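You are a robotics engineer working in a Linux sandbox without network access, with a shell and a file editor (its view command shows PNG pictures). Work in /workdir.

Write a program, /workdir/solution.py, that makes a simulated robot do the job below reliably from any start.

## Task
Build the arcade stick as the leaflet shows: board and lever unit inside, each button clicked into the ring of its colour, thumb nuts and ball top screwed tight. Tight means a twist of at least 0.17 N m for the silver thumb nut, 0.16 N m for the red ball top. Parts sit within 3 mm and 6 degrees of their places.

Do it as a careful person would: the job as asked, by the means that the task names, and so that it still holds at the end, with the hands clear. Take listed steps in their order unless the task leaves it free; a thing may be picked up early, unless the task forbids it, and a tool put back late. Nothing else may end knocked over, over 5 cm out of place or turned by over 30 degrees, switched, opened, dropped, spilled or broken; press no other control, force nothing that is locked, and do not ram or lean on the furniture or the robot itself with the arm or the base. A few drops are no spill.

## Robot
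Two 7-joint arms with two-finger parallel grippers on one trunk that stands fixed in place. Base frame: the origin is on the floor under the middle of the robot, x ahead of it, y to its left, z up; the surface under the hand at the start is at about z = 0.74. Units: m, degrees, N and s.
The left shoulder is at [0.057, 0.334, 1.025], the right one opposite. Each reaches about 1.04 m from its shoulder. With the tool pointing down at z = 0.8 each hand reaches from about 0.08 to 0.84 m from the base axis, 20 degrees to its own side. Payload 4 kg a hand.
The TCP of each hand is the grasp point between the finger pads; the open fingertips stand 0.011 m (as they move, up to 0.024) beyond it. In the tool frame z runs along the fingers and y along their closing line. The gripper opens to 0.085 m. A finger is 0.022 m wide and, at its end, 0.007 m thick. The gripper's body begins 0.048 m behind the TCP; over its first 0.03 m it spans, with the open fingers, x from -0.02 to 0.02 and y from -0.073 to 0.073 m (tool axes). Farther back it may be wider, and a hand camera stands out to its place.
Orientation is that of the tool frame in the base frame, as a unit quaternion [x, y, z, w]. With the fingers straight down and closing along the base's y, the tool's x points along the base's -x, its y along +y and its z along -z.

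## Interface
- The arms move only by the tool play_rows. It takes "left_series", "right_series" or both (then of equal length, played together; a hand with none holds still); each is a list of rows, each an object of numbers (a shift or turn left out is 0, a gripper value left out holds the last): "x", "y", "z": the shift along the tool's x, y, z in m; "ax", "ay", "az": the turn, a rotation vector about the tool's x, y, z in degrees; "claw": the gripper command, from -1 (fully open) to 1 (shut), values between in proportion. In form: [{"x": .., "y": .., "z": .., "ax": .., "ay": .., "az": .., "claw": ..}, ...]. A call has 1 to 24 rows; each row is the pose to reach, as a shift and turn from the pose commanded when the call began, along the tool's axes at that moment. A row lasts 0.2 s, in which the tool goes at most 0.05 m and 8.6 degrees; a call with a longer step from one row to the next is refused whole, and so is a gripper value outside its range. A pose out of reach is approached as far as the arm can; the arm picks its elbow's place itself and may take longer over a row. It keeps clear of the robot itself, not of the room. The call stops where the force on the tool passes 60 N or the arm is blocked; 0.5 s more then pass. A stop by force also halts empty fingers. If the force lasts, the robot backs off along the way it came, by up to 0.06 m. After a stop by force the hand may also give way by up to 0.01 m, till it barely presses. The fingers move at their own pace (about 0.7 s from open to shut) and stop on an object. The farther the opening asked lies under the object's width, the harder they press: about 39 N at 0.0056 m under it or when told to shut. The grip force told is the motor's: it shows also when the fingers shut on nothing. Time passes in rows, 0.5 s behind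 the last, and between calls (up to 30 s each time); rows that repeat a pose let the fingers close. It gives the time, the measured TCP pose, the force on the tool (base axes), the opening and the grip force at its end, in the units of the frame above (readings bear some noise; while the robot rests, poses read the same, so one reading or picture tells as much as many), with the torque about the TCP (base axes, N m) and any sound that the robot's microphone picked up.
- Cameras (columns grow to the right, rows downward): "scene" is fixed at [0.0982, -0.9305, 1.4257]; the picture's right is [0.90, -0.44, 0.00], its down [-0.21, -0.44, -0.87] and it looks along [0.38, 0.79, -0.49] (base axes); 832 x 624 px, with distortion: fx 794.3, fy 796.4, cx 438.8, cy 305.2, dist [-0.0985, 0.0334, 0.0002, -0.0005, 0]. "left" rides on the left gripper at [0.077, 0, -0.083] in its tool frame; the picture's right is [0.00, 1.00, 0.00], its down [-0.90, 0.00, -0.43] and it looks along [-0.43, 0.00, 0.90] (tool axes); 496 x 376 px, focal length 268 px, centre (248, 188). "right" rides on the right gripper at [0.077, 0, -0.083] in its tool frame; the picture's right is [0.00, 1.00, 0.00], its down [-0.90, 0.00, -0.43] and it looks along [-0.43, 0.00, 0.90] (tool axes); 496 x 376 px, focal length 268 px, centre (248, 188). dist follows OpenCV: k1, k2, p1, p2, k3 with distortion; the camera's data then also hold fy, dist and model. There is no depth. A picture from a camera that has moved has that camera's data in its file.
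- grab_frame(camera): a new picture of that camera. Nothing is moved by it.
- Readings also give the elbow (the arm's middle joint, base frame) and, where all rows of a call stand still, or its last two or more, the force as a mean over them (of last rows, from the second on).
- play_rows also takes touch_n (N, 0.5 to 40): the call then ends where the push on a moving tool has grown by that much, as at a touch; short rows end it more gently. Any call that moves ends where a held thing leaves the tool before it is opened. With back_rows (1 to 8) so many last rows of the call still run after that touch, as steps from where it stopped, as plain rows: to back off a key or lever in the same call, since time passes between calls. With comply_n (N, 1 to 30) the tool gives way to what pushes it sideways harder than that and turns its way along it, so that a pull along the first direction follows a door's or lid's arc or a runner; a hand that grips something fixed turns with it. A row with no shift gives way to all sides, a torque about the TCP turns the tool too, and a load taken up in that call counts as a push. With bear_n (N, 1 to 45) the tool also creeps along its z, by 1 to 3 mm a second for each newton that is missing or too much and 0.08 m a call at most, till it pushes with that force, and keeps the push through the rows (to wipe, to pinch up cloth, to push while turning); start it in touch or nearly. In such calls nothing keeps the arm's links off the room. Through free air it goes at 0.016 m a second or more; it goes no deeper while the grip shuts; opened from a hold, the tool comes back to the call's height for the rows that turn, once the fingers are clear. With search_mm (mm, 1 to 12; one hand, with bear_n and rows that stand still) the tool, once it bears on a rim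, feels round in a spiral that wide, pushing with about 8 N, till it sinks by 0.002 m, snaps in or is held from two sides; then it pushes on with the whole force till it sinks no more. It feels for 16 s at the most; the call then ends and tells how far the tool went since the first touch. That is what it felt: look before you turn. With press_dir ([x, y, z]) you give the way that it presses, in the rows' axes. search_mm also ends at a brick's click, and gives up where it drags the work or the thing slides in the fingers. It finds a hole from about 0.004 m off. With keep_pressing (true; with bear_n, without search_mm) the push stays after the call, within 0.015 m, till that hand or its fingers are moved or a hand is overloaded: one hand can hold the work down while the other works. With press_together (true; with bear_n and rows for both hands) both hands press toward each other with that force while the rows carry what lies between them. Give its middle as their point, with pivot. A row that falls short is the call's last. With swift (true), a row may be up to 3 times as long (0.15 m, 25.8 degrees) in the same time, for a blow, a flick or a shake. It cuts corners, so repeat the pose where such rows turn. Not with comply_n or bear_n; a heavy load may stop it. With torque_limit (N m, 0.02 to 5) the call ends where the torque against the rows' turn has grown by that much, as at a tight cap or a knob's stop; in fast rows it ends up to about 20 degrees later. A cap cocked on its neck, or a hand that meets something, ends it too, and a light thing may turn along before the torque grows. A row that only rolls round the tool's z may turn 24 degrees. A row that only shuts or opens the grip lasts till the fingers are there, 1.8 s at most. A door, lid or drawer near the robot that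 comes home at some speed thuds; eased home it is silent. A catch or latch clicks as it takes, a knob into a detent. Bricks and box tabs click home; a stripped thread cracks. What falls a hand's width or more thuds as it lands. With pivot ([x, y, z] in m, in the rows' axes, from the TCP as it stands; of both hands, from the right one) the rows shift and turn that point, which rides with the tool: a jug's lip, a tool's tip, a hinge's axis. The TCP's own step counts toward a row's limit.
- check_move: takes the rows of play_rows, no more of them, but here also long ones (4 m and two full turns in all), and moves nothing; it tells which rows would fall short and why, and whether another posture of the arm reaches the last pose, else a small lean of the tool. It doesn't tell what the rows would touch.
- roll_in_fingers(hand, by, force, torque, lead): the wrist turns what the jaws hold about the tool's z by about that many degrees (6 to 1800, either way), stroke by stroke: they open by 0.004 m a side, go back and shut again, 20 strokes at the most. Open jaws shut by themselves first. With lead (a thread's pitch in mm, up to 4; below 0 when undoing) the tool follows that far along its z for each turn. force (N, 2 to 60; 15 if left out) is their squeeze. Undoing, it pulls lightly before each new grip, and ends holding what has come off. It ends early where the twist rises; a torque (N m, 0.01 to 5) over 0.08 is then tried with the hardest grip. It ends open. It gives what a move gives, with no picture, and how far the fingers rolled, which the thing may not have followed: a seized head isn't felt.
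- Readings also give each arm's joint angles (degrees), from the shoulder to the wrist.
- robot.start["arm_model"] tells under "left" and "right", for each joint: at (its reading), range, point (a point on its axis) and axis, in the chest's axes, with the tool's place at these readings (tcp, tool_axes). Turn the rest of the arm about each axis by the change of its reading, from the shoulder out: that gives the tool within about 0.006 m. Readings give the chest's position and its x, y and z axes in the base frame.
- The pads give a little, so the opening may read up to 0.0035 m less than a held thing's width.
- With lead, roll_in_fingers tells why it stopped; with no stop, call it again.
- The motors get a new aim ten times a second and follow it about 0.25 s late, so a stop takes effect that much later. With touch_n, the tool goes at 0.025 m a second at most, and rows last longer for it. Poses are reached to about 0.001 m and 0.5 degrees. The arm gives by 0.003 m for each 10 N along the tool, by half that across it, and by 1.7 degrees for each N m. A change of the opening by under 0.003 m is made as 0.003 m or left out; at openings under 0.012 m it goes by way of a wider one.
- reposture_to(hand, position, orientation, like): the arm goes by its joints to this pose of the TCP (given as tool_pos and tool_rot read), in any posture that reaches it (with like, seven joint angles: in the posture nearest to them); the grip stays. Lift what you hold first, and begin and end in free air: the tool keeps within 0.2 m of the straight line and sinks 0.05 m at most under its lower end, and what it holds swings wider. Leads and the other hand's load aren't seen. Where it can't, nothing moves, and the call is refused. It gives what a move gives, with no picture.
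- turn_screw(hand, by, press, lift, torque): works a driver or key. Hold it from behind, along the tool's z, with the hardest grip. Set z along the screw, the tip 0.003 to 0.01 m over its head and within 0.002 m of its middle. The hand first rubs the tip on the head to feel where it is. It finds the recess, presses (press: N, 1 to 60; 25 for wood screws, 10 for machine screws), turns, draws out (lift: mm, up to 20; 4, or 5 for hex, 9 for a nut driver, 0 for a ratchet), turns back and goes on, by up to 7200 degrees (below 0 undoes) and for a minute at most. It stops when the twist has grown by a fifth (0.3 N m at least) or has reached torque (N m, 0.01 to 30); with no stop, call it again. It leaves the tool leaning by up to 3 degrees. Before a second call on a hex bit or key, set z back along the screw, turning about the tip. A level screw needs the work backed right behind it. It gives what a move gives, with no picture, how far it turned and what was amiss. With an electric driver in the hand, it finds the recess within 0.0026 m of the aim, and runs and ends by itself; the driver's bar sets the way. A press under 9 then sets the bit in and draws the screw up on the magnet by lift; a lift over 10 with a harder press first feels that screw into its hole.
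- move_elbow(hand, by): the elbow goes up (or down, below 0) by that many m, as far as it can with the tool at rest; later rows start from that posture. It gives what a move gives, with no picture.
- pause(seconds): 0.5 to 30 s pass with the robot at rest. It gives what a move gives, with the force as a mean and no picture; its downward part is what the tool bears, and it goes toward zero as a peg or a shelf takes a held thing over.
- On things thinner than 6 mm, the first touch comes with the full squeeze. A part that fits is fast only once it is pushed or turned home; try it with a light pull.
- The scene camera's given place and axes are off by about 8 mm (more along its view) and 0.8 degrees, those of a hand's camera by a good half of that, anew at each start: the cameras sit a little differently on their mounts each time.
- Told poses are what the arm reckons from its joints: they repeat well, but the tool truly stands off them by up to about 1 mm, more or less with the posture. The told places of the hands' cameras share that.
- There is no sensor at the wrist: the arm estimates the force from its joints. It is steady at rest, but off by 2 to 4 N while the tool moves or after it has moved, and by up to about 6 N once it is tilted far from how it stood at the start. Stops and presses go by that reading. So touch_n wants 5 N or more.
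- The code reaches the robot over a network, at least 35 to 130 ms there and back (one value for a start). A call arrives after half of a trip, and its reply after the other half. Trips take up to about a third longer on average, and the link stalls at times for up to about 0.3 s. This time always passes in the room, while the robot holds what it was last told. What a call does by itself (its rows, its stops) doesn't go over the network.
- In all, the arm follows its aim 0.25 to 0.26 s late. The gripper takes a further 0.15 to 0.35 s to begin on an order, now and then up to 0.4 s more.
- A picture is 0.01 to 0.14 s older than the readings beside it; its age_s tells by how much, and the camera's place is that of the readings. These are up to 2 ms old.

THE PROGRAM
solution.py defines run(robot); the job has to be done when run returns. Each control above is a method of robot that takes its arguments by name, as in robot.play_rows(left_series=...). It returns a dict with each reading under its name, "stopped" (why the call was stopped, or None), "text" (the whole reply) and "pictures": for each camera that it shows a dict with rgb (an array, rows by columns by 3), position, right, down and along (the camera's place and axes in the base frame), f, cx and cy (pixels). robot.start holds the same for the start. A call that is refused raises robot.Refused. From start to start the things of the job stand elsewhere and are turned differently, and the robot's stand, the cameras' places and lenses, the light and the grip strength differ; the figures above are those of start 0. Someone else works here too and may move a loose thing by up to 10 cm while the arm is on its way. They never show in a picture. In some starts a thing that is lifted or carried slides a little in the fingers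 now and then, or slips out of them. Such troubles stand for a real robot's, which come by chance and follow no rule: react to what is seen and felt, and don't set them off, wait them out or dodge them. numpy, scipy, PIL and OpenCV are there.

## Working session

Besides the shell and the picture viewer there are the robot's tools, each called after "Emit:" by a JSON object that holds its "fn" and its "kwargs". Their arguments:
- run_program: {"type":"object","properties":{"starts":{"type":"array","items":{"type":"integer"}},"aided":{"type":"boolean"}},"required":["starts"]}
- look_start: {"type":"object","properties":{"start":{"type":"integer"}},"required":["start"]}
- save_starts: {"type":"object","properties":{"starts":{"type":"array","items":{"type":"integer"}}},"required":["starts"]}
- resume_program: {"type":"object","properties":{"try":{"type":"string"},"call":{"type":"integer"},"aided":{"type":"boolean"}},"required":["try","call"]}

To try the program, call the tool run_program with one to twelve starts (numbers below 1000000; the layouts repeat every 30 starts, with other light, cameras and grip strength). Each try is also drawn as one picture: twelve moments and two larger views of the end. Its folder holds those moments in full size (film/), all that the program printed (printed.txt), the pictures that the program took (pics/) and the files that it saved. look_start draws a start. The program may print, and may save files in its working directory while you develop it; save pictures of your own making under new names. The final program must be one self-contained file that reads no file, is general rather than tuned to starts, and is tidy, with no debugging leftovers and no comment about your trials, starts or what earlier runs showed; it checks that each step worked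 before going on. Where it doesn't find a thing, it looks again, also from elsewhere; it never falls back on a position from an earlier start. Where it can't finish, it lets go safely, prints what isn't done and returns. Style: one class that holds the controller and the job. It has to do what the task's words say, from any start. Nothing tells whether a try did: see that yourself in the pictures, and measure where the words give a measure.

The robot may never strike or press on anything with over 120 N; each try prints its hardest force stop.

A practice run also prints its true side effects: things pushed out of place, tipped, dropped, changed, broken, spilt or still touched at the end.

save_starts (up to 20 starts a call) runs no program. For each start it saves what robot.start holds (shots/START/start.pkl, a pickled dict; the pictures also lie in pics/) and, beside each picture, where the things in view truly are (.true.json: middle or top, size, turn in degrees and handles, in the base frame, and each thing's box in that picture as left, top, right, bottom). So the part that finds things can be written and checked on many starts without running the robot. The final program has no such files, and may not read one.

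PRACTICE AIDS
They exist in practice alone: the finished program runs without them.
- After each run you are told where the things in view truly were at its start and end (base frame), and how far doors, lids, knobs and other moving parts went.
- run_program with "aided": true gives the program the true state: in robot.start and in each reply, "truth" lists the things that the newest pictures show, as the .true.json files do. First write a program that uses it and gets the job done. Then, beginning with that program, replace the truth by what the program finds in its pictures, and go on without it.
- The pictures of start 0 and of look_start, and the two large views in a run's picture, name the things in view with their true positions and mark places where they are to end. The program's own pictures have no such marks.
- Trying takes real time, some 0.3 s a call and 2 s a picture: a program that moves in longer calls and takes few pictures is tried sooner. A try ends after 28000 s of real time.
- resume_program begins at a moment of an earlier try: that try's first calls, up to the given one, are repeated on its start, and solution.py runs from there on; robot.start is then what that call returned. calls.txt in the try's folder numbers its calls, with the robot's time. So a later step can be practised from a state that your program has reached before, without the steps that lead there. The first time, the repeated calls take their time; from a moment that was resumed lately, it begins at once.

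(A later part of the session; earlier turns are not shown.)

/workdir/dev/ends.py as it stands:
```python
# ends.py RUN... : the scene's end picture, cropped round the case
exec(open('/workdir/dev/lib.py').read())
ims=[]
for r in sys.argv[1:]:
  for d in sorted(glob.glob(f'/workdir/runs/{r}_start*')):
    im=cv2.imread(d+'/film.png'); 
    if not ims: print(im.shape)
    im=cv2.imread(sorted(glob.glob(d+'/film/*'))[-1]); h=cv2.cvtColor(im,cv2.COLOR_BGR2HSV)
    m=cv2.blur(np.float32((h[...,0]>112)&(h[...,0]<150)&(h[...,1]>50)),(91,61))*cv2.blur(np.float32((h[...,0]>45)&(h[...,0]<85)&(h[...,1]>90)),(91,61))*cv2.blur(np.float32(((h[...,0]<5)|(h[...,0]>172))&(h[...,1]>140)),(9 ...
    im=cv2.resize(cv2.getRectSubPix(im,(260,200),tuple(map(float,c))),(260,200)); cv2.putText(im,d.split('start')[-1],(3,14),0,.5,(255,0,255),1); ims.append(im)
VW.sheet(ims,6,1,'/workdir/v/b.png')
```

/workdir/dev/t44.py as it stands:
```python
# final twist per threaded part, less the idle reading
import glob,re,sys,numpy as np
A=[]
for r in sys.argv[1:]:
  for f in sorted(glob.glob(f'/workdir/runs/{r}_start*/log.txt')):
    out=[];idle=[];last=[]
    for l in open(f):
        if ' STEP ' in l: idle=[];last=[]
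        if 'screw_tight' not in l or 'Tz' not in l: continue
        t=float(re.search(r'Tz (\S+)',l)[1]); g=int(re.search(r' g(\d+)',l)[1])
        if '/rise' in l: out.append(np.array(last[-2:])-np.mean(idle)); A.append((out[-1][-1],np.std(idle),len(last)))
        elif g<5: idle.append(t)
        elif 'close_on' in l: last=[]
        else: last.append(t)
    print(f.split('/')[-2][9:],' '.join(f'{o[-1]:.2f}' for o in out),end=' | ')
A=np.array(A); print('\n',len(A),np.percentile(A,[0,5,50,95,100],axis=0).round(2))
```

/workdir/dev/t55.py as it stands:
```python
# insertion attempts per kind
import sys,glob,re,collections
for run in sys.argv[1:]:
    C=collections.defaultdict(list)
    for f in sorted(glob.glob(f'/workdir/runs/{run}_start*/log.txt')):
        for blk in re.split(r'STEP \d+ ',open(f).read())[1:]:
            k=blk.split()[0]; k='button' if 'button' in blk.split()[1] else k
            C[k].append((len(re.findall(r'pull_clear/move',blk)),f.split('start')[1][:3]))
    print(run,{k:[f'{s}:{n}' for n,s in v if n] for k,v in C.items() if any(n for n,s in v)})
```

Emit:
{"fn": "run_program", "kwargs": {"starts": [335,336,337,338,339,340,341,342,343,344,345,346]}}

```text
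start 335: the program ran to its end; ended at 1372 s after 750 calls; force stops 0; side effects: none; picture: runs/056_start335/film.png
truly, at the start (base frame, m): arcade stick case middle [0.696, 0.186, 0.774], turned -95.0 degrees; encoder board middle [0.55, 0.423, 0.745], turned 86.0 degrees; lever unit middle [0.514, 0.548, 0.78], turned 174.0 degrees; top panel middle [0.713, 0.529, 0.764], turned -91.0 degrees; shaft cover middle [0.87, -0.095, 0.754], turned -147.0 degrees; dust washer middle [0.804, -0.024, 0.754], turned -117.0 degrees; silver thumb nut middle [0.554, 0.208, 0.746], turned 20.0 degrees; silver thumb nut middle [0.554, 0.259, 0.746], turned -83.0 degrees; silver thumb nut middle [0.527, 0.319, 0.746], turned -113.0 degrees; silver thumb nut middle [0.475, 0.276, 0.746], turned -148.0 degrees; red arcade button middle [0.466, -0.136, 0.755], turned -94.0 degrees; yellow arcade button middle [0.505, -0.029, 0.755], turned -93.0 degrees; green arcade button middle [0.492, -0.262, 0.755], turned 57.0 degrees; blue arcade button middle [0.697, -0.153, 0.755], turned 2.0 degrees; red arcade button middle [0.707, -0.039, 0.755], turned -162.0 degrees; yellow arcade button middle [0.531, -0.118, 0.755], turned 151.0 degrees
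truly, at the end (base frame, m): arcade stick case middle [0.658, 0.2, 0.774], turned -95.0 degrees; top panel middle [0.657, 0.201, 0.794], turned -95.0 degrees; shaft cover middle [0.657, 0.278, 0.806], turned -75.0 degrees; dust washer middle [0.656, 0.279, 0.798], turned -89.0 degrees; silver thumb nut middle [0.725, 0.07, 0.803], turned 16.0 degrees; silver thumb nut middle [0.569, 0.084, 0.803], turned -144.0 degrees; silver thumb nut middle [0.591, 0.329, 0.803], turned -146.0 degrees; silver thumb nut middle [0.746, 0.315, 0.803], turned 161.0 degrees; red arcade button middle [0.664, 0.208, 0.792], turned -57.0 degrees; yellow arcade button middle [0.674, 0.168, 0.792], turned -65.0 degrees; green arcade button middle [0.671, 0.129, 0.792], turned 165.0 degrees; blue arcade button middle [0.625, 0.094, 0.792], turned 36.0 degrees; red arcade button middle [0.625, 0.212, 0.792], turned -150.0 degrees; yellow arcade button middle [0.636, 0.171, 0.792], turned 156.0 degrees; green arcade button middle [0.632, 0.133, 0.792], turned -14.0 degrees; blue arcade button middle [0.664, 0.091, 0.792], turned 117.0 degrees
[469 913s] Trying again: the yellow button is not where it was.
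[746 1363s] The arcade stick is built.

start 336: the program ran to its end; ended at 1231 s after 696 calls; force stops 0; side effects: none; picture: runs/056_start336/film.png
truly, at the start (base frame, m): arcade stick case middle [0.634, 0.272, 0.774], turned -91.0 degrees; encoder board middle [0.449, 0.596, 0.745], turned -36.0 degrees; lever unit middle [0.454, 0.726, 0.78], turned 154.0 degrees; top panel middle [0.637, 0.611, 0.764], turned -92.0 degrees; shaft cover middle [0.502, 0.066, 0.754], turned 134.0 degrees; dust washer middle [0.712, 0.071, 0.754], turned -68.0 degrees; silver thumb nut middle [0.423, 0.202, 0.746], turned -8.0 degrees; silver thumb nut middle [0.417, 0.297, 0.746], turned -46.0 degrees; silver thumb nut middle [0.447, 0.13, 0.746], turned -26.0 degrees; silver thumb nut middle [0.475, 0.4, 0.746], turned 177.0 degrees; red arcade button middle [0.474, 0.331, 0.755], turned -28.0 degrees; yellow arcade button middle [0.7, -0.009, 0.755], turned -59.0 degrees; green arcade button middle [0.571, -0.185, 0.755], turned -92.0 degrees; blue arcade button middle [0.522, -0.132, 0.755], turned 17.0 degrees; red arcade button middle [0.56, 0.042, 0.755], turned 82.0 degrees; yellow arcade button middle [0.822, -0.08, 0.755], turned -54.0 degrees
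truly, at the end (base frame, m): arcade stick case middle [0.634, 0.272, 0.774], turned -91.0 degrees; top panel middle [0.633, 0.272, 0.794], turned -91.0 degrees; shaft cover middle [0.627, 0.35, 0.806], turned 159.0 degrees; dust washer middle [0.627, 0.35, 0.798], turned 10.0 degrees; silver thumb nut middle [0.709, 0.147, 0.803], turned 43.0 degrees; silver thumb nut middle [0.714, 0.393, 0.803], turned -71.0 degrees; silver thumb nut middle [0.558, 0.397, 0.803], turned -139.0 degrees; silver thumb nut middle [0.553, 0.151, 0.803], turned 120.0 degrees; red arcade button middle [0.639, 0.28, 0.792], turned -27.0 degrees; yellow arcade button middle [0.653, 0.24, 0.792], turned -76.0 degrees; green arcade button middle [0.613, 0.202, 0.792], turned -12.0 degrees; blue arcade button middle [0.608, 0.163, 0.792], turned 42.0 degrees; red arcade button middle [0.601, 0.281, 0.792], turned 60.0 degrees; yellow arcade button middle [0.614, 0.241, 0.792], turned -45.0 degrees; green arcade button middle [0.652, 0.201, 0.792], turned -13.0 degrees; blue arcade button middle [0.647, 0.162, 0.792], turned -125.0 degrees
[52 97s] Trying again: the lever is not where it was.
[693 1225s] The arcade stick is built.

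start 337: the program ran to its end; ended at 1293 s after 735 calls; force stops 0; side effects: none; picture: runs/056_start337/film.png
truly, at the start (base frame, m): arcade stick case middle [0.624, 0.165, 0.774], turned -89.0 degrees; encoder board middle [0.461, 0.429, 0.745], turned -53.0 degrees; lever unit middle [0.48, 0.546, 0.78], turned 80.0 degrees; top panel middle [0.653, 0.557, 0.764], turned -94.0 degrees; shaft cover middle [0.487, -0.247, 0.754], turned 71.0 degrees; dust washer middle [0.628, -0.027, 0.754], turned -68.0 degrees; silver thumb nut middle [0.46, 0.283, 0.746], turned -145.0 degrees; silver thumb nut middle [0.442, 0.043, 0.746], turned 19.0 degrees; silver thumb nut middle [0.768, 0.134, 0.746], turned 106.0 degrees; silver thumb nut middle [0.774, 0.004, 0.746], turned -103.0 degrees; red arcade button middle [0.718, -0.029, 0.755], turned -92.0 degrees; yellow arcade button middle [0.474, 0.1, 0.755], turned -136.0 degrees; green arcade button middle [0.601, -0.198, 0.755], turned -145.0 degrees; blue arcade button middle [0.498, -0.119, 0.755], turned -90.0 degrees; red arcade button middle [0.509, -0.022, 0.755], turned 30.0 degrees; yellow arcade button middle [0.758, 0.215, 0.755], turned 109.0 degrees
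truly, at the end (base frame, m): arcade stick case middle [0.609, 0.171, 0.774], turned -89.0 degrees; top panel middle [0.608, 0.172, 0.794], turned -89.0 degrees; shaft cover middle [0.599, 0.249, 0.806], turned 125.0 degrees; dust washer middle [0.599, 0.249, 0.798], turned -97.0 degrees; silver thumb nut middle [0.684, 0.296, 0.803], turned 148.0 degrees; silver thumb nut middle [0.69, 0.05, 0.803], turned 179.0 degrees; silver thumb nut middle [0.534, 0.047, 0.803], turned 59.0 degrees; silver thumb nut middle [0.528, 0.293, 0.803], turned -134.0 degrees; red arcade button middle [0.575, 0.179, 0.792], turned -77.0 degrees; yellow arcade button middle [0.629, 0.142, 0.792], turned -175.0 degrees; green arcade button middle [0.63, 0.103, 0.792], turned -64.0 degrees; blue arcade button middle [0.627, 0.064, 0.792], turned -40.0 degrees; red arcade button middle [0.614, 0.18, 0.792], turned 55.0 degrees; yellow arcade button middle [0.59, 0.141, 0.792], turned 106.0 degrees; green arcade button middle [0.591, 0.102, 0.792], turned -145.0 degrees; blue arcade button middle [0.588, 0.063, 0.792], turned 65.0 degrees
[177 311s] Trying again: the nut sits askew in the fingers.
[392 772s] Trying again: the white button is not where it was.
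[731 1285s] The arcade stick is built.

start 338: the program ran to its end; ended at 1221 s after 690 calls; force stops 0; side effects: none; picture: runs/056_start338/film.png
truly, at the start (base frame, m): arcade stick case middle [0.649, 0.235, 0.774], turned -89.0 degrees; encoder board middle [0.461, 0.467, 0.745], turned 74.0 degrees; lever unit middle [0.472, 0.589, 0.78], turned 2.0 degrees; top panel middle [0.659, 0.563, 0.764], turned -94.0 degrees; shaft cover middle [0.719, -0.017, 0.754], turned -93.0 degrees; dust washer middle [0.576, 0.041, 0.754], turned -97.0 degrees; silver thumb nut middle [0.488, 0.257, 0.746], turned 121.0 degrees; silver thumb nut middle [0.489, 0.317, 0.746], turned 8.0 degrees; silver thumb nut middle [0.496, 0.054, 0.746], turned 178.0 degrees; silver thumb nut middle [0.521, -0.138, 0.746], turned -133.0 degrees; red arcade button middle [0.433, 0.296, 0.755], turned 158.0 degrees; yellow arcade button middle [0.746, -0.163, 0.755], turned 170.0 degrees; green arcade button middle [0.558, -0.078, 0.755], turned 168.0 degrees; blue arcade button middle [0.462, -0.087, 0.755], turned 106.0 degrees; red arcade button middle [0.446, 0.04, 0.755], turned -173.0 degrees; yellow arcade button middle [0.516, -0.285, 0.755], turned 61.0 degrees
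truly, at the end (base frame, m): arcade stick case middle [0.634, 0.239, 0.774], turned -89.0 degrees; top panel middle [0.633, 0.24, 0.794], turned -89.0 degrees; shaft cover middle [0.625, 0.318, 0.806], turned -75.0 degrees; dust washer middle [0.625, 0.318, 0.798], turned -60.0 degrees; silver thumb nut middle [0.713, 0.117, 0.803], turned 132.0 degrees; silver thumb nut middle [0.71, 0.363, 0.803], turned -82.0 degrees; silver thumb nut middle [0.557, 0.115, 0.803], turned 148.0 degrees; silver thumb nut middle [0.554, 0.361, 0.803], turned 140.0 degrees; red arcade button middle [0.639, 0.248, 0.792], turned 155.0 degrees; yellow arcade button middle [0.614, 0.209, 0.792], turned -78.0 degrees; green arcade button middle [0.615, 0.17, 0.792], turned -164.0 degrees; blue arcade button middle [0.65, 0.131, 0.792], turned 139.0 degrees; red arcade button middle [0.6, 0.248, 0.792], turned -172.0 degrees; yellow arcade button middle [0.653, 0.209, 0.792], turned 131.0 degrees; green arcade button middle [0.654, 0.17, 0.792], turned -54.0 degrees; blue arcade button middle [0.611, 0.131, 0.792], turned -60.0 degrees
[686 1213s] The arcade stick is built.

start 339: the program ran to its end; ended at 1262 s after 699 calls; force stops 0; side effects: none; picture: runs/056_start339/film.png
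truly, at the start (base frame, m): arcade stick case middle [0.556, 0.266, 0.774], turned -82.0 degrees; encoder board middle [0.387, 0.489, 0.745], turned -78.0 degrees; lever unit middle [0.383, 0.63, 0.78], turned -10.0 degrees; top panel middle [0.538, 0.61, 0.764], turned -84.0 degrees; shaft cover middle [0.554, -0.229, 0.754], turned 160.0 degrees; dust washer middle [0.735, 0.096, 0.754], turned -79.0 degrees; silver thumb nut middle [0.319, 0.509, 0.746], turned -3.0 degrees; silver thumb nut middle [0.396, 0.331, 0.746], turned -177.0 degrees; silver thumb nut middle [0.417, 0.083, 0.746], turned 129.0 degrees; silver thumb nut middle [0.393, 0.188, 0.746], turned -90.0 degrees; red arcade button middle [0.476, 0.028, 0.755], turned -19.0 degrees; yellow arcade button middle [0.533, -0.061, 0.755], turned 50.0 degrees; green arcade button middle [0.362, 0.047, 0.755], turned -123.0 degrees; blue arcade button middle [0.398, -0.076, 0.755], turned -112.0 degrees; red arcade button middle [0.54, -0.15, 0.755], turned 125.0 degrees; yellow arcade button middle [0.655, 0.035, 0.755], turned 13.0 degrees
truly, at the end (base frame, m): arcade stick case middle [0.556, 0.266, 0.774], turned -82.0 degrees; top panel middle [0.557, 0.266, 0.794], turned -82.0 degrees; shaft cover middle [0.538, 0.342, 0.806], turned -145.0 degrees; dust washer middle [0.538, 0.342, 0.798], turned -61.0 degrees; silver thumb nut middle [0.617, 0.398, 0.803], turned -75.0 degrees; silver thumb nut middle [0.65, 0.155, 0.803], turned 179.0 degrees; silver thumb nut middle [0.462, 0.377, 0.803], turned 45.0 degrees; silver thumb nut middle [0.496, 0.133, 0.803], turned -159.0 degrees; red arcade button middle [0.562, 0.275, 0.792], turned 10.0 degrees; yellow arcade button middle [0.581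, 0.238, 0.792], turned 154.0 degrees; green arcade button middle [0.548, 0.194, 0.792], turned -114.0 degrees; blue arcade button middle [0.549, 0.155, 0.792], turned 7.0 degrees; red arcade button middle [0.523, 0.27, 0.792], turned 130.0 degrees; yellow arcade button middle [0.543, 0.233, 0.792], turned -24.0 degrees; green arcade button middle [0.587, 0.2, 0.792], turned 5.0 degrees; blue arcade button middle [0.588, 0.16, 0.792], turned 58.0 degrees
[215 429s] Trying again: the nut slipped out of the fingers.
[422 816s] Trying again: the yellow button slid in the fingers.
[695 1254s] The arcade stick is built.

start 340: the program ran to its end; ended at 1325 s after 757 calls; force stops 0; side effects: none; picture: runs/056_start340/film.png
truly, at the start (base frame, m): arcade stick case middle [0.675, 0.201, 0.774], turned -98.0 degrees; encoder board middle [0.583, 0.501, 0.745], turned 157.0 degrees; lever unit middle [0.583, 0.681, 0.78], turned -173.0 degrees; top panel middle [0.751, 0.511, 0.764], turned -103.0 degrees; shaft cover middle [0.606, 0.014, 0.754], turned 96.0 degrees; dust washer middle [0.725, -0.024, 0.754], turned -70.0 degrees; silver thumb nut middle [0.552, 0.274, 0.746], turned -117.0 degrees; silver thumb nut middle [0.538, 0.408, 0.746], turned 99.0 degrees; silver thumb nut middle [0.503, 0.342, 0.746], turned 3.0 degrees; silver thumb nut middle [0.81, 0.16, 0.746], turned 141.0 degrees; red arcade button middle [0.65, -0.003, 0.755], turned 165.0 degrees; yellow arcade button middle [0.488, 0.005, 0.755], turned 67.0 degrees; green arcade button middle [0.685, -0.18, 0.755], turned -52.0 degrees; blue arcade button middle [0.782, -0.113, 0.755], turned 107.0 degrees; red arcade button middle [0.481, -0.124, 0.755],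 turned -60.0 degrees; yellow arcade button middle [0.577, -0.054, 0.755], turned 142.0 degrees
truly, at the end (base frame, m): arcade stick case middle [0.641, 0.213, 0.774], turned -98.0 degrees; top panel middle [0.64, 0.214, 0.794], turned -98.0 degrees; shaft cover middle [0.643, 0.291, 0.806], turned 61.0 degrees; dust washer middle [0.643, 0.291, 0.798], turned -47.0 degrees; silver thumb nut middle [0.701, 0.08, 0.803], turned -109.0 degrees; silver thumb nut middle [0.547, 0.101, 0.803], turned 9.0 degrees; silver thumb nut middle [0.735, 0.324, 0.803], turned -72.0 degrees; silver thumb nut middle [0.58, 0.345, 0.803], turned 4.0 degrees; red arcade button middle [0.608, 0.226, 0.792], turned -179.0 degrees; yellow arcade button middle [0.656, 0.18, 0.792], turned 85.0 degrees; green arcade button middle [0.65, 0.142, 0.792], turned 5.0 degrees; blue arcade button middle [0.602, 0.109, 0.792], turned -21.0 degrees; red arcade button middle [0.647, 0.221, 0.792], turned -29.0 degrees; yellow arcade button middle [0.617, 0.185, 0.792], turned 121.0 degrees; green arcade button middle [0.612, 0.147, 0.792], turned 120.0 degrees; blue arcade button middle [0.641, 0.103, 0.792], turned 128.0 degrees
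[753 1317s] The arcade stick is built.

start 341: the program ran to its end; ended at 1389 s after 778 calls; force stops 0; side effects: none; picture: runs/056_start341/film.png
truly, at the start (base frame, m): arcade stick case middle [0.614, 0.283, 0.774], turned -86.0 degrees; encoder board middle [0.443, 0.481, 0.745], turned 35.0 degrees; lever unit middle [0.397, 0.751, 0.78], turned 19.0 degrees; top panel middle [0.611, 0.667, 0.764], turned -82.0 degrees; shaft cover middle [0.504, -0.167, 0.754], turned 150.0 degrees; dust washer middle [0.653, 0.09, 0.754], turned -97.0 degrees; silver thumb nut middle [0.41, 0.249, 0.746], turned -120.0 degrees; silver thumb nut middle [0.564, 0.469, 0.746], turned -141.0 degrees; silver thumb nut middle [0.573, 0.095, 0.746], turned 164.0 degrees; silver thumb nut middle [0.693, 0.019, 0.746], turned -3.0 degrees; red arcade button middle [0.42, 0.018, 0.755], turned 137.0 degrees; yellow arcade button middle [0.664, -0.151, 0.755], turned -24.0 degrees; green arcade button middle [0.477, -0.088, 0.755], turned 58.0 degrees; blue arcade button middle [0.507, 0.085, 0.755], turned -48.0 degrees; red arcade button middle [0.616, -0.027, 0.755], turned -70.0 degrees; yellow arcade button middle [0.485, -0.227, 0.755], turned 127.0 degrees
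truly, at the end (base frame, m): arcade stick case middle [0.614, 0.283, 0.774], turned -86.0 degrees; top panel middle [0.614, 0.283, 0.794], turned -86.0 degrees; shaft cover middle [0.601, 0.36, 0.806], turned 170.0 degrees; dust washer middle [0.601, 0.36, 0.798], turned -23.0 degrees; silver thumb nut middle [0.683, 0.411, 0.803], turned -135.0 degrees; silver thumb nut middle [0.702, 0.166, 0.803], turned 171.0 degrees; silver thumb nut middle [0.546, 0.154, 0.803], turned 115.0 degrees; silver thumb nut middle [0.527, 0.399, 0.803], turned -12.0 degrees; red arcade button middle [0.62, 0.291, 0.792], turned 172.0 degrees; yellow arcade button middle [0.598, 0.251, 0.792], turned -150.0 degrees; green arcade button middle [0.64, 0.215, 0.792], turned 9.0 degrees; blue arcade button middle [0.639, 0.176, 0.792], turned 143.0 degrees; red arcade button middle [0.581, 0.288, 0.792], turned -99.0 degrees; yellow arcade button middle [0.637, 0.254, 0.792], turned 110.0 degrees; green arcade button middle [0.601, 0.212, 0.792], turned 35.0 degrees; blue arcade button middle [0.6, 0.173, 0.792], turned 69.0 degrees
[267 542s] Trying again: the nut is not where it was.
[499 908s] Trying again: the yellow button slipped out of the fingers.
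[532 990s] Trying again: the yellow button had fallen and was set down anew.
[556 1038s] Trying again: the yellow button did not come between the fingers as it should.
[589 1101s] Trying again: the yellow button had fallen and was set down anew.
[774 1382s] The arcade stick is built.

start 342: the program ran to its end; ended at 1277 s after 731 calls; force stops 0; side effects: none; picture: runs/056_start342/film.png
truly, at the start (base frame, m): arcade stick case middle [0.544, 0.221, 0.774], turned -86.0 degrees; encoder board middle [0.431, 0.428, 0.745], turned -97.0 degrees; lever unit middle [0.369, 0.636, 0.78], turned -169.0 degrees; top panel middle [0.549, 0.539, 0.764], turned -95.0 degrees; shaft cover middle [0.705, -0.127, 0.754], turned -140.0 degrees; dust washer middle [0.633, -0.009, 0.754], turned -72.0 degrees; silver thumb nut middle [0.334, 0.557, 0.746], turned -70.0 degrees; silver thumb nut middle [0.386, 0.119, 0.746], turned -79.0 degrees; silver thumb nut middle [0.359, -0.104, 0.746], turned 99.0 degrees; silver thumb nut middle [0.34, 0.216, 0.746], turned 144.0 degrees; red arcade button middle [0.499, -0.039, 0.755], turned -168.0 degrees; yellow arcade button middle [0.454, -0.287, 0.755], turned -98.0 degrees; green arcade button middle [0.391, -0.22, 0.755], turned -25.0 degrees; blue arcade button middle [0.639, -0.308, 0.755], turned -154.0 degrees; red arcade button middle [0.73, -0.227, 0.755], turned 139.0 degrees; yellow arcade button middle [0.491, -0.224, 0.755], turned -156.0 degrees
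truly, at the end (base frame, m): arcade stick case middle [0.542, 0.22, 0.774], turned -86.0 degrees; top panel middle [0.542, 0.22, 0.794], turned -86.0 degrees; shaft cover middle [0.529, 0.297, 0.806], turned -143.0 degrees; dust washer middle [0.529, 0.297, 0.798], turned -49.0 degrees; silver thumb nut middle [0.472, 0.092, 0.803], turned -74.0 degrees; silver thumb nut middle [0.628, 0.102, 0.803], turned 154.0 degrees; silver thumb nut middle [0.457, 0.338, 0.803], turned 16.0 degrees; silver thumb nut middle [0.612, 0.348, 0.803], turned 123.0 degrees; red arcade button middle [0.548, 0.228, 0.792], turned -149.0 degrees; yellow arcade button middle [0.525, 0.187, 0.792], turned -49.0 degrees; green arcade button middle [0.528, 0.148, 0.792], turned -12.0 degrees; blue arcade button middle [0.526, 0.109, 0.792], turned 33.0 degrees; red arcade button middle [0.509, 0.225, 0.792], turned 130.0 degrees; yellow arcade button middle [0.564, 0.19, 0.792], turned -119.0 degrees; green arcade button middle [0.567, 0.151, 0.792], turned -141.0 degrees; blue arcade button middle [0.565, 0.112, 0.792], turned 109.0 degrees
[178 310s] Trying again: the nut is not where it was.
[585 1022s] Trying again: the blue button slipped out of the fingers.
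[727 1268s] The arcade stick is built.

start 343: the program ran to its end; ended at 1276 s after 714 calls; force stops 0; side effects: none; picture: runs/056_start343/film.png
truly, at the start (base frame, m): arcade stick case middle [0.65, 0.181, 0.774], turned -86.0 degrees; encoder board middle [0.629, 0.688, 0.745], turned -24.0 degrees; lever unit middle [0.511, 0.484, 0.78], turned 0.0 degrees; top panel middle [0.671, 0.513, 0.764], turned -94.0 degrees; shaft cover middle [0.547, -0.256, 0.754], turned -128.0 degrees; dust washer middle [0.737, -0.039, 0.754], turned -82.0 degrees; silver thumb nut middle [0.497, 0.262, 0.746], turned 3.0 degrees; silver thumb nut middle [0.435, -0.055, 0.746], turned -117.0 degrees; silver thumb nut middle [0.463, 0.149, 0.746], turned 20.0 degrees; silver thumb nut middle [0.487, 0.074, 0.746], turned 74.0 degrees; red arcade button middle [0.698, -0.097, 0.755], turned 60.0 degrees; yellow arcade button middle [0.688, -0.203, 0.755], turned -119.0 degrees; green arcade button middle [0.545, -0.149, 0.755], turned 100.0 degrees; blue arcade button middle [0.599, -0.295, 0.755], turned -163.0 degrees; red arcade button middle [0.435, 0.347, 0.755], turned 143.0 degrees; yellow arcade button middle [0.468, -0.3, 0.755], turned -7.0 degrees
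truly, at the end (base frame, m): arcade stick case middle [0.614, 0.194, 0.774], turned -86.0 degrees; top panel middle [0.614, 0.194, 0.794], turned -86.0 degrees; shaft cover middle [0.601, 0.271, 0.806], turned -87.0 degrees; dust washer middle [0.601, 0.271, 0.798], turned -59.0 degrees; silver thumb nut middle [0.684, 0.322, 0.803], turned -80.0 degrees; silver thumb nut middle [0.528, 0.311, 0.803], turned 137.0 degrees; silver thumb nut middle [0.701, 0.076, 0.803], turned 32.0 degrees; silver thumb nut middle [0.545, 0.066, 0.803], turned 40.0 degrees; red arcade button middle [0.58, 0.2, 0.792], turned 105.0 degrees; yellow arcade button middle [0.597, 0.162, 0.792], turned -25.0 degrees; green arcade button middle [0.599, 0.123, 0.792], turned 133.0 degrees; blue arcade button middle [0.598, 0.084, 0.792], turned -88.0 degrees; red arcade button middle [0.619, 0.203, 0.792], turned 127.0 degrees; yellow arcade button middle [0.636, 0.165, 0.792], turned 7.0 degrees; green arcade button middle [0.638, 0.126, 0.792], turned -7.0 degrees; blue arcade button middle [0.637, 0.087, 0.792], turned 112.0 degrees
[39 80s] Trying again: the board slipped out of the fingers.
[507 935s] Trying again: the red button is not where it was.
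[710 1268s] The arcade stick is built.

start 344: the program ran to its end; ended at 1576 s after 854 calls; force stops 0; side effects: none; picture: runs/056_start344/film.png
truly, at the start (base frame, m): arcade stick case middle [0.629, 0.122, 0.774], turned -93.0 degrees; encoder board middle [0.611, 0.322, 0.745], turned -162.0 degrees; lever unit middle [0.488, 0.565, 0.78], turned -9.0 degrees; top panel middle [0.663, 0.465, 0.764], turned -88.0 degrees; shaft cover middle [0.522, -0.342, 0.754], turned -6.0 degrees; dust washer middle [0.726, -0.08, 0.754], turned -100.0 degrees; silver thumb nut middle [0.461, 0.319, 0.746], turned -61.0 degrees; silver thumb nut middle [0.439, -0.02, 0.746], turned 14.0 degrees; silver thumb nut middle [0.496, 0.384, 0.746], turned -160.0 degrees; silver thumb nut middle [0.48, 0.16, 0.746], turned 165.0 degrees; red arcade button middle [0.428, -0.134, 0.755], turned -100.0 degrees; yellow arcade button middle [0.519, -0.156, 0.755], turned -78.0 degrees; green arcade button middle [0.495, -0.296, 0.755], turned 18.0 degrees; blue arcade button middle [0.614, -0.342, 0.755], turned 45.0 degrees; red arcade button middle [0.454, 0.046, 0.755], turned -25.0 degrees; yellow arcade button middle [0.629, -0.205, 0.755], turned 36.0 degrees
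truly, at the end (base frame, m): arcade stick case middle [0.599, 0.137, 0.774], turned -93.0 degrees; top panel middle [0.598, 0.138, 0.794], turned -93.0 degrees; shaft cover middle [0.596, 0.215, 0.806], turned 23.0 degrees; dust washer middle [0.596, 0.215, 0.798], turned -81.0 degrees; silver thumb nut middle [0.684, 0.255, 0.803], turned -102.0 degrees; silver thumb nut middle [0.528, 0.264, 0.803], turned -106.0 degrees; silver thumb nut middle [0.514, 0.018, 0.803], turned 115.0 degrees; silver thumb nut middle [0.67, 0.009, 0.803], turned -49.0 degrees; red arcade button middle [0.566, 0.147, 0.792], turned -60.0 degrees; yellow arcade button middle [0.616, 0.105, 0.792], turned 47.0 degrees; green arcade button middle [0.614, 0.067, 0.792], turned 104.0 degrees; blue arcade button middle [0.569, 0.03, 0.792], turned 178.0 degrees; red arcade button middle [0.605, 0.145, 0.792], turned -7.0 degrees; yellow arcade button middle [0.577, 0.108, 0.792], turned 123.0 degrees; green arcade button middle [0.575, 0.069, 0.792], turned 121.0 degrees; blue arcade button middle [0.608, 0.028, 0.792], turned 140.0 degrees
[61 114s] Trying again: the board slipped out of the fingers.
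[656 1188s] Trying again: the blue button slipped out of the fingers.
[691 1267s] Trying again: the blue button had fallen and was set down anew.
[724 1336s] Trying again: the blue button had fallen and was set down anew.
[850 1567s] The arcade stick is built.

start 345: the program ran to its end; ended at 1172 s after 661 calls; force stops 0; side effects: none; picture: runs/056_start345/film.png
truly, at the start (base frame, m): arcade stick case middle [0.584, 0.264, 0.774], turned 92.0 degrees; encoder board middle [0.379, 0.525, 0.745], turned 7.0 degrees; lever unit middle [0.365, 0.65, 0.78], turned 31.0 degrees; top panel middle [0.537, 0.581, 0.764], turned -84.0 degrees; shaft cover middle [0.475, -0.017, 0.754], turned -18.0 degrees; dust washer middle [0.53, 0.017, 0.754], turned -92.0 degrees; silver thumb nut middle [0.377, 0.447, 0.746], turned 101.0 degrees; silver thumb nut middle [0.434, 0.338, 0.746], turned 79.0 degrees; silver thumb nut middle [0.394, 0.089, 0.746], turned -164.0 degrees; silver thumb nut middle [0.367, 0.23, 0.746], turned -155.0 degrees; red arcade button middle [0.733, 0.003, 0.755], turned -173.0 degrees; yellow arcade button middle [0.444, 0.111, 0.755], turned -25.0 degrees; green arcade button middle [0.599, -0.007, 0.755], turned -54.0 degrees; blue arcade button middle [0.445, -0.134, 0.755], turned 44.0 degrees; red arcade button middle [0.386, 0.297, 0.755], turned -151.0 degrees; yellow arcade button middle [0.408, 0.171, 0.755], turned 157.0 degrees
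truly, at the end (base frame, m): arcade stick case middle [0.585, 0.264, 0.774], turned 92.0 degrees; top panel middle [0.585, 0.265, 0.794], turned 92.0 degrees; shaft cover middle [0.596, 0.187, 0.806], turned -12.0 degrees; dust washer middle [0.595, 0.186, 0.798], turned -70.0 degrees; silver thumb nut middle [0.502, 0.384, 0.803], turned -82.0 degrees; silver thumb nut middle [0.657, 0.391, 0.803], turned -36.0 degrees; silver thumb nut middle [0.668, 0.145, 0.803], turned -138.0 degrees; silver thumb nut middle [0.512, 0.138, 0.803], turned 153.0 degrees; red arcade button middle [0.618, 0.258, 0.792], turned -150.0 degrees; yellow arcade button middle [0.602, 0.297, 0.792], turned -29.0 degrees; green arcade button middle [0.562, 0.334, 0.792], turned -80.0 degrees; blue arcade button middle [0.603, 0.375, 0.792], turned -14.0 degrees; red arcade button middle [0.579, 0.257, 0.792], turned -151.0 degrees; yellow arcade button middle [0.563, 0.295, 0.792], turned -123.0 degrees; green arcade button middle [0.601, 0.336, 0.792], turned 19.0 degrees; blue arcade button middle [0.564, 0.373, 0.792], turned 100.0 degrees
[160 288s] Trying again: the nut slipped out of the fingers.
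[658 1166s] The arcade stick is built.

start 346: the program ran to its end; ended at 1704 s after 923 calls; force stops 0; side effects: none; picture: runs/056_start346/film.png
truly, at the start (base frame, m): arcade stick case middle [0.62, 0.207, 0.774], turned -88.0 degrees; encoder board middle [0.398, 0.437, 0.745], turned 75.0 degrees; lever unit middle [0.37, 0.603, 0.78], turned -3.0 degrees; top panel middle [0.607, 0.513, 0.764], turned -85.0 degrees; shaft cover middle [0.686, -0.115, 0.754], turned -148.0 degrees; dust washer middle [0.711, 0.007, 0.754], turned -89.0 degrees; silver thumb nut middle [0.457, 0.304, 0.746], turned -151.0 degrees; silver thumb nut middle [0.506, -0.058, 0.746], turned -60.0 degrees; silver thumb nut middle [0.373, 0.256, 0.746], turned -103.0 degrees; silver thumb nut middle [0.468, 0.457, 0.746], turned -179.0 degrees; red arcade button middle [0.438, 0.112, 0.755], turned 27.0 degrees; yellow arcade button middle [0.445, 0.016, 0.755], turned 1.0 degrees; green arcade button middle [0.651, -0.198, 0.755], turned -166.0 degrees; blue arcade button middle [0.598, -0.26, 0.755], turned 9.0 degrees; red arcade button middle [0.408, 0.188, 0.755], turned -42.0 degrees; yellow arcade button middle [0.633, -0.117, 0.755], turned -71.0 degrees
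truly, at the end (base frame, m): arcade stick case middle [0.62, 0.207, 0.774], turned -88.0 degrees; top panel middle [0.62, 0.207, 0.794], turned -88.0 degrees; shaft cover middle [0.61, 0.285, 0.806], turned -118.0 degrees; dust washer middle [0.61, 0.284, 0.798], turned -67.0 degrees; silver thumb nut middle [0.702, 0.086, 0.803], turned -134.0 degrees; silver thumb nut middle [0.546, 0.082, 0.803], turned -102.0 degrees; silver thumb nut middle [0.695, 0.332, 0.803], turned -143.0 degrees; silver thumb nut middle [0.539, 0.327, 0.803], turned -59.0 degrees; red arcade button middle [0.587, 0.214, 0.792], turned -53.0 degrees; yellow arcade button middle [0.641, 0.176, 0.792], turned 72.0 degrees; green arcade button middle [0.603, 0.136, 0.792], turned -103.0 degrees; blue arcade button middle [0.601, 0.097, 0.792], turned 56.0 degrees; red arcade button middle [0.626, 0.215, 0.792], turned -28.0 degrees; yellow arcade button middle [0.602, 0.175, 0.792], turned -61.0 degrees; green arcade button middle [0.642, 0.137, 0.792], turned 69.0 degrees; blue arcade button middle [0.64, 0.098, 0.792], turned 124.0 degrees
[214 422s] Trying again: the nut slipped out of the fingers.
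[247 498s] Trying again: the nut had fallen and was set down anew.
[280 570s] Trying again: the nut had fallen and was set down anew.
[305 613s] Trying again: the nut slipped out of the fingers.
[337 679s] Trying again: the left hand was held up on its way.
[353 708s] Trying again: the nut did not come between the fingers as it should.
[467 945s] Trying again: the nut sits askew in the fingers.
[476 968s] Trying again: the nut had fallen and was set down anew.
[509 1037s] Trying again: the nut had fallen and was set down anew.
[532 1082s] Trying again: the nut sits askew in the fingers.
[541 1103s] Trying again: the nut had fallen and was set down anew.
[919 1695s] The arcade stick is built.
```

```bash
cd /workdir && W=190 ./lg 056_346 205 360 | grep -v "travel/move" | grep -v "look_from" | cut -c1-190 | head -120
```

```text
205 410s STEP 5 nut panel (123, -78, 5.4) real 676
206 414s l take/travel 14 [466.8 455.7 867.7] y-30 l0 e [-1.9 -1.1 -0.1] F [-0.1 0.5 -1.] Tz 0.09 w39.2 g0 J-88
208 416s l take/travel 6 [466.8 455.5 803.] y-30 l0 e [-1.8 -1.7 0.2] F [0.6 -0.1 0.5] Tz 0.13 w39.2 g0 J-82
209 416s FIT take/confirm d [-0.25 -0.2 0.] at [468.4 457. 740.] yaw -0.00 n 84 sup 0.94
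210 417s l take/move 1 [467.2 456. 795.6] y-30 l0 e [-1.2 -1. -0.2] F [0.5 0.2 0.4] Tz 0.12 w39.2 g0 J-81
211 419s l take/move 6 [467. 456.4 767.5] y-30 l0 e [-1.4 -0.6 -0.3] F [-0.6 -0.3 -0.5] Tz 0.2 w39.2 g0 J-79
212 420s l take/close_on/fing 1 [467.1 456.4 767.8] y-30 l0 e [-1.3 -0.6 -0.] F [-0.5 -0.2 -0.2] Tz 0.19 w23.2 g44 J-79
213 420s FIT take/measure_hold d [-0.4 -1.13 0.] at [-1.28 0.05 27.8] yaw -30.02 n 51 sup 0.98
214 422s PRINT Trying again: the nut slipped out of the fingers.
229 456s FIT take_stock/note_fallen/settled d [0.08 -0.13 0.] at [488.6 487.13 740.] yaw 179.45 n 244 sup 0.54
230 462s l travel 20 [488.8 487. 863.3] y159 l0 e [-0.2 0.1 0.4] F [1.3 -0.6 -0.8] Tz -0.01 w85.2 g0 J61
231 468s l bring_over/take/travel 18 [487.1 498.3 865.8] y-80 l33 e [0. 0.3 0.1] F [1.5 1.1 -2.3] Tz 0.03 w38.8 g0 J-23
232 468s FIT bring_over/take/confirm d [-0.09 -0.3 0.] at [488.43 486.96 752.22] yaw 179.44 n 84 sup 0.90
233 472s l bring_over/take/travel 6 [486.7 497.4 800.9] y-80 l33 e [-0.1 -0.2 0.2] F [0.5 0.2 -2.1] Tz 0.4 w38.8 g0 J-18
234 472s FIT bring_over/take/confirm d [-0.45 -0.3 0.] at [487.98 486.66 752.22] yaw 179.44 n 84 sup 0.67
235 472s l bring_over/take/move 1 [486.1 497. 793.6] y-80 l33 e [-0.2 -0.3 -0.1] F [0.4 0.6 -1.4] Tz 0.25 w38.8 g0 J-18
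236 474s l bring_over/take/move 6 [486.2 497.1 765.4] y-80 l33 e [-0. -0.2 -0.3] F [0.8 -0.7 -1.5] Tz 0.32 w38.8 g0 J-16
237 475s l bring_over/take/close_on/fing 1 [487. 497.5 766.5] y-80 l33 e [0.8 0.2 0.8] F [1.8 -0.5 1.] Tz 0.23 w23.2 g44 J-16
238 475s FIT bring_over/take/measure_hold d [-0.22 0.41 0.] at [-1.5 -0.43 17.89] yaw 102.31 n 56 sup 0.59
240 481s l bring_over/set_aside/set_down/travel 16 [503.3 634.8 802.] y-120 l60 e [-0.6 -0.1 -0.3] F [1.1 -0.1 0.] Tz 0.18 w23.2 g44 J-27
241 483s l bring_over/set_aside/set_down/move 8 [503.7 634.7 762.7] y-120 l60 e [-0.2 -0.2 -0.3] F [1.3 0.1 -0.5] Tz 0.24 w23.2 g44 J-31
242 484s l bring_over/set_aside/set_down/let_go/fing 1 [503.8 634.5 762.7] y-120 l60 e [-0.1 -0.4 -0.3] F [1.4 0.3 -0.2] Tz 0.24 w34.0 g0 J-31
243 485s l bring_over/set_aside/set_down/let_go/rise/move 2 [503.8 635.2 803.1] y-120 l60 e [-0.1 0.3 0.1] F [2. 1.2 0.1] Tz 0.09 w34.0 g0 J-27
245 491s l bring_over/set_aside/straighten_arm/travel 13 [500.1 330. 1049.7] y180 l0 e [0.1 -0. -0.3] F [0.8 1.6 -1.3] Tz 0.07 w85.2 g0 J28
247 498s l bring_over/set_aside/straighten_arm/travel 13 [514.7 654.9 970.1] y-145 l0 e [-0.3 -0.1 0.1] F [-0.4 1.1 -1.4] Tz 0.13 w85.2 g0 J6
247 498s PRINT Trying again: the nut had fallen and was set down anew.
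260 527s FIT take_stock/note_fallen/settled d [1.59 -0.6 0.] r [0. 0. -0.02] at [513.19 646.39 740.] yaw 60.62 n 249 sup 0.27
261 534s l travel 21 [512.5 647.4 860.9] y149 l0 e [-0.2 0.8 -0.] F [-0.2 0.1 -1.6] Tz 0.28 w85.2 g0 J64
262 535s l travel 2 [513.1 646.9 861.2] y150 l0 e [0.4 0.3 0.3] F [-0.1 0. -2.] Tz 0.2 w85.2 g0 J64
264 540s l bring_over/take/travel 14 [513.7 665.6 867.6] y-120 l27 e [-0.6 0.4 -0.1] F [0.9 -0.2 -1.1] Tz 0.05 w39.2 g0 J-12
265 540s FIT bring_over/take/confirm d [-0.22 -0.51 0.] at [511.39 646.48 750.81] yaw 60.64 n 76 sup 0.91
266 543s l bring_over/take/travel 6 [517.7 662.4 802.9] y-120 l27 e [0.3 -0.3 0.] F [0.2 -0.6 -1.8] Tz 0.15 w39.2 g0 J-11
267 543s FIT bring_over/take/confirm d [-0.53 -0.39 0.] at [510.86 646.09 750.81] yaw 60.64 n 76 sup 0.78
268 544s l bring_over/take/move 1 [517. 662.1 796.2] y-120 l27 e [-0.2 -0. 0.3] F [0. -0.3 -1.3] Tz 0.18 w39.2 g0 J-10
269 546s l bring_over/take/move 6 [518.8 661.9 768.1] y-120 l27 e [0.2 0.6 0.2] F [1.4 -0.4 -1.1] Tz 0.22 w39.2 g0 J-10
270 547s l bring_over/take/close_on/fing 1 [518.9 662. 768.1] y-120 l27 e [0.3 0.7 0.2] F [1.5 -0.4 -0.8] Tz 0.17 w23.2 g43 J-10
271 547s FIT bring_over/take/measure_hold d [-0.39 -0.37 0.] at [-8.59 -0.28 23.43] yaw -160.39 n 51 sup 0.94
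273 552s l bring_over/set_aside/set_down/travel 14 [501.8 630.1 799.4] y-120 l60 e [-0.1 -0.3 0.2] F [1.4 -1. 0.5] Tz 0.32 w23.2 g44 J-34
274 554s l bring_over/set_aside/set_down/move 8 [501.9 630.8 761.8] y-120 l60 e [0. 0.4 1.9] F [-0.2 -2. 4.7] Tz 0.12 w23.2 g44 J-38
275 556s l bring_over/set_aside/set_down/let_go/fing 1 [500.9 631.9 761.4] y-120 l60 e [-1. 1.5 1.5] F [0.4 -0.1 4.1] Tz 0.16 w34.0 g0 J-38
276 556s l bring_over/set_aside/set_down/let_go/rise/move 2 [501.5 630.3 800.2] y-120 l60 e [-0.4 -0.1 0.3] F [1. -1.1 -1.6] Tz -0.1 w34.0 g0 J-35
278 564s l bring_over/set_aside/straighten_arm/travel 13 [499.8 329.9 1049.3] y180 l0 e [-0.2 -0.1 -0.7] F [-0.5 1. -1.5] Tz 0.06 w85.2 g0 J24
280 570s l bring_over/set_aside/straighten_arm/travel 13 [510.4 643.9 968.] y-145 l0 e [0.4 -1.1 -2.] F [-0.1 0.2 -0.3] Tz 0.06 w85.2 g0 J6
280 570s PRINT Trying again: the nut had fallen and was set down anew.
293 599s FIT take_stock/note_fallen/settled d [0.73 -0.42 0.] r [0. 0. 0.01] at [509.86 644.36 740.] yaw 1.01 n 252 sup 0.87
294 602s l travel 3 [509. 645.5 849.7] y-49 l0 e [0.4 -0.3 -0.5] F [0.8 -0.9 -0.5] Tz 0.07 w85.2 g0 J-72
296 604s l take/travel 3 [509.7 644.2 867.7] y-50 l0 e [-0.6 -0.2 -0.1] F [0.1 -1.1 -1.] Tz 0.03 w39.2 g0 J-72
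298 607s l take/travel 6 [509. 644.2 802.9] y-50 l0 e [-0.8 0.1 0.1] F [1. 0.7 -0.9] Tz 0.2 w39.2 g0 J-69
299 607s FIT take/confirm d [-0.21 -0.14 0.] at [509.59 643.92 740.] yaw -0.00 n 84 sup 0.93
300 608s l take/move 1 [509.7 644.3 796.1] y-50 l0 e [0.1 0.4 0.3] F [0.4 0.6 -0.9] Tz 0.16 w39.2 g0 J-69
301 609s l take/move 6 [509.4 644. 767.9] y-50 l0 e [-0.2 0.1 0.1] F [0.9 0.6 -1.9] Tz 0.2 w39.2 g0 J-68
302 610s l take/close_on/fing 1 [509.5 644. 768.] y-50 l0 e [-0.1 0.1 0.2] F [0.6 0.6 -1.9] Tz 0.19 w24.8 g44 J-68
303 610s FIT take/measure_hold d [0.25 -0.22 0.] at [0.16 -0.15 28.] yaw -50.31 n 54 sup 1.00
305 613s l insert/travel 18 [515.7 545.9 815.] y-60 l0 e [-30.4 464.5 -62.8] F [-0.2 0.7 -0.3] Tz 0.11 w0.0 g32 J-68 STOP stopped in row 3 (left hand): the held thing left the tool; the comm
305 613s PRINT Trying again: the nut slipped out of the fingers.
320 646s FIT take_stock/note_fallen/settled d [0. -0.21 0.] r [0. 0. -0.01] at [512.57 569.59 740.] yaw -178.56 n 246 sup 0.44
321 652s l travel 16 [511. 571.6 846.7] y-166 l0 e [0. 0.4 -0.2] F [1. -0.7 -1.8] Tz 0.07 w85.2 g0 J25
323 658s l bring_over/take/travel 12 [504.9 554.7 861.1] y-119 l60 e [-0.2 -0.1 0.] F [1.1 0.6 -0.5] Tz 0.03 w38.8 g0 J-3
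324 658s FIT bring_over/take/confirm d [-0.25 1.05 0.] at [512.32 570.85 752.21] yaw -178.55 n 84 sup 0.85
325 661s l bring_over/take/travel 6 [504.5 556.4 795.6] y-119 l61 e [0. 0.3 -0.5] F [1.8 -0.3 1.3] Tz 0.2 w38.8 g0 J-15
326 661s FIT bring_over/take/confirm d [-0.23 -0.06 0.] at [512.09 570.79 752.21] yaw -178.55 n 84 sup 0.77
327 662s l bring_over/take/move 1 [503.8 555.7 788.9] y-119 l61 e [-0.4 -0.3 -0.2] F [1.3 -0.4 1.5] Tz 0.23 w38.8 g0 J-16
328 663s l bring_over/take/move 6 [504.2 556. 761.5] y-119 l60 e [0.1 -0.1 0.4] F [0.3 0.1 0.8] Tz 0.07 w38.8 g0 J-19
329 665s l bring_over/take/close_on/fing 1 [504.4 556. 762.] y-118 l61 e [0.3 -0.1 0.9] F [0. 0.4 1.6] Tz -0.07 w23.2 g44 J-18
330 665s FIT bring_over/take/measure_hold d [0.44 0.33 0.] at [0.09 0.16 19.33] yaw 41.23 n 55 sup 0.84
332 670s l bring_over/set_aside/set_down/travel 15 [510.8 583.4 809.7] y-130 l30 e [-0.5 -0.3 0.4] F [0.1 -1. -1.9] Tz 0.1 w23.2 g44 J2
333 672s l bring_over/set_aside/set_down/move 8 [511.6 583.6 769.7] y-130 l30 e [0.3 -0.1 -0.3] F [1.3 0.3 -1.7] Tz -0.05 w23.2 g44 J3
334 674s l bring_over/set_aside/set_down/let_go/fing 1 [511.6 583.5 769.7] y-130 l30 e [0.3 -0.2 -0.3] F [1.2 0.1 -1.7] Tz -0.03 w34.0 g0 J3
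335 675s l bring_over/set_aside/set_down/let_go/rise/move 2 [511.4 584. 810.6] y-130 l30 e [0.1 0.3 0.6] F [0.2 -0.3 -2.8] Tz -0.02 w34.0 g0 J3
337 679s l bring_over/set_aside/straighten_arm/travel 15 [510.9 584.2 991.8] y-130 l29 e [10.9 254.2 -58.2] F [0.4 -0.1 -2.4] Tz 0.08 w84.8 g0 J-23
337 679s PRINT Trying again: the left hand was held up on its way.
344 698s l travel 21 [510.4 583.8 940.] y141 l0 e [-0.5 -0.5 0.1] F [-0.4 0.7 -1.2] Tz 0.05 w84.8 g0 J50
345 699s l travel 4 [510.4 584.3 939.5] y126 l0 e [-0.5 0. -0.4] F [-0.7 -0.6 -0.4] Tz 0.14 w84.8 g0 J64
346 701s l take/travel 6 [499.9 569.5 868.3] y130 l0 e [-0.1 -0.5 0.5] F [-0.4 0.7 0.] Tz 0.12 w39.2 g0 J56
347 701s FIT take/confirm d [-1.15 -1.6 0.] at [498.85 568.4 740.] yaw -130.00 n 82 sup 0.43
348 703s l take/travel 6 [498.5 567.9 802.5] y130 l0 e [-0.4 -0.5 -0.3] F [0. 0.1 -0.7] Tz 0.2 w39.2 g0 J53
349 703s FIT take/confirm d [-0.33 0.17 0.] at [498.52 568.57 740.] yaw -130.00 n 84 sup 0.43
350 704s l take/move 1 [498.1 568.3 796.3] y130 l0 e [-0.4 -0.3 0.5] F [0.1 -0.5 -0.6] Tz 0.14 w39.2 g0 J52
351 706s l take/move 6 [497.8 568.3 767.7] y130 l0 e [-0.7 -0.3 -0.1] F [1.1 -0.3 -0.4] Tz 0.22 w39.2 g0 J50
352 707s l take/close_on/fing 1 [498.9 568.8 768.1] y130 l0 e [0.4 0.2 0.3] F [0.9 0.1 -0.5] Tz 0.12 w12.8 g44 J51
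353 708s l take/close_on/fing 1 [498.9 568.7 768.1] y130 l0 e [0.4 0.1 0.3] F [0.8 0.2 -0.7] Tz 0.12 w39.6 g0 J51
353 708s PRINT Trying again: the nut did not come between the fingers as it should.
```

```bash
cd /workdir && python dev/ends.py 056; python dev/t44.py 056 | tail -14; python dev/t55.py 056; grep -h "click_in/move" runs/056_start33[5-7]/log.txt | cut -c1-150 | head -8
```

```text
(1000, 1280, 3)
335 0.46 0.45 0.59 0.53 0.44 | 336 0.48 0.43 0.42 0.53 0.98 | 337 0.47 0.48 0.49 0.47 0.87 | 338 0.53 0.43 0.58 0.37 0.84 | 339 0.49 0.56 0.56 0.50 0.68 | 340 0.52 0.25 0.39 0.37 0.90 | 341 0.50 0.37 0.54 0.57 0.81 | 342 0.64 0.55 0.36 0.61 0.97 | 343 0.44 0.59 0.56 0.47 0.76 | 344 0.56 0.50 0.55 0.51 0.90 | 345 0.39 0.59 0.42 0.57 1.07 | 346 0.43 0.39 0.46 0.46 0.85 | 
 60 [[ 0.25  0.04  1.  ]
 [ 0.37  0.04  1.  ]
 [ 0.51  0.07  4.  ]
 [ 0.9   0.1   7.  ]
 [ 1.07  0.12 12.  ]]
056 {'lever': ['336:1'], 'nut': ['335:2', '342:3'], 'button': ['344:1', '346:1'], 'cover': ['338:2', '339:1', '341:1', '343:2']}
405 817s l click_in/move 3 [725.6 203.7 849. ] y-94 l0 e [ -0.    0.9 -30.2] F [ 0.9 -0.2  1.2] Tz 0.03 w0.0 g34 J-82
443 879s l click_in/move 3 [721.9 162.7 848.7] y65 l0 e [ -0.5  -0.5 -30.3] F [ 0.3 -1.2  1.6] Tz 0.05 w0.0 g35 J96
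464 907s l click_in/move 3 [663.4 207.7 852.2] y66 l0 e [ -0.2  -0.4 -26.8] F [ 0.5 -0.5 -0.5] Tz -0.1 w0.0 g38 J95
505 974s l click_in/move 3 [674.4 167.9 852.3] y125 l0 e [ -0.1  -0.2 -26.7] F [0.3 0.8 0.1] Tz -0.12 w0.0 g32 J40
508 978s l click_in/move 3 [674.4 167.9 844.3] y125 l0 e [ -0.2  -0.1 -35. ] F [0.4 0.2 0.9] Tz -0.13 w0.0 g32 J39
529 1008s l click_in/move 3 [671.7 128.8 851.5] y-135 l0 e [  0.3  -0.2 -27.5] F [ 0.7 -1.   0.8] Tz -0.01 w0.0 g34 J-55
550 1035s l click_in/move 3 [663.8  90.7 850.3] y-125 l0 e [ -0.    0.2 -28.8] F [ 0.2 -0.7  0.1] Tz -0.03 w0.0 g38 J-68
571 1062s l click_in/move 3 [625.9 211.1 854.1] y-175 l0 e [  0.6  -0.  -24.7] F [ 1.4  0.1 -1.2] Tz 0.0 w0.0 g36 J-11
```

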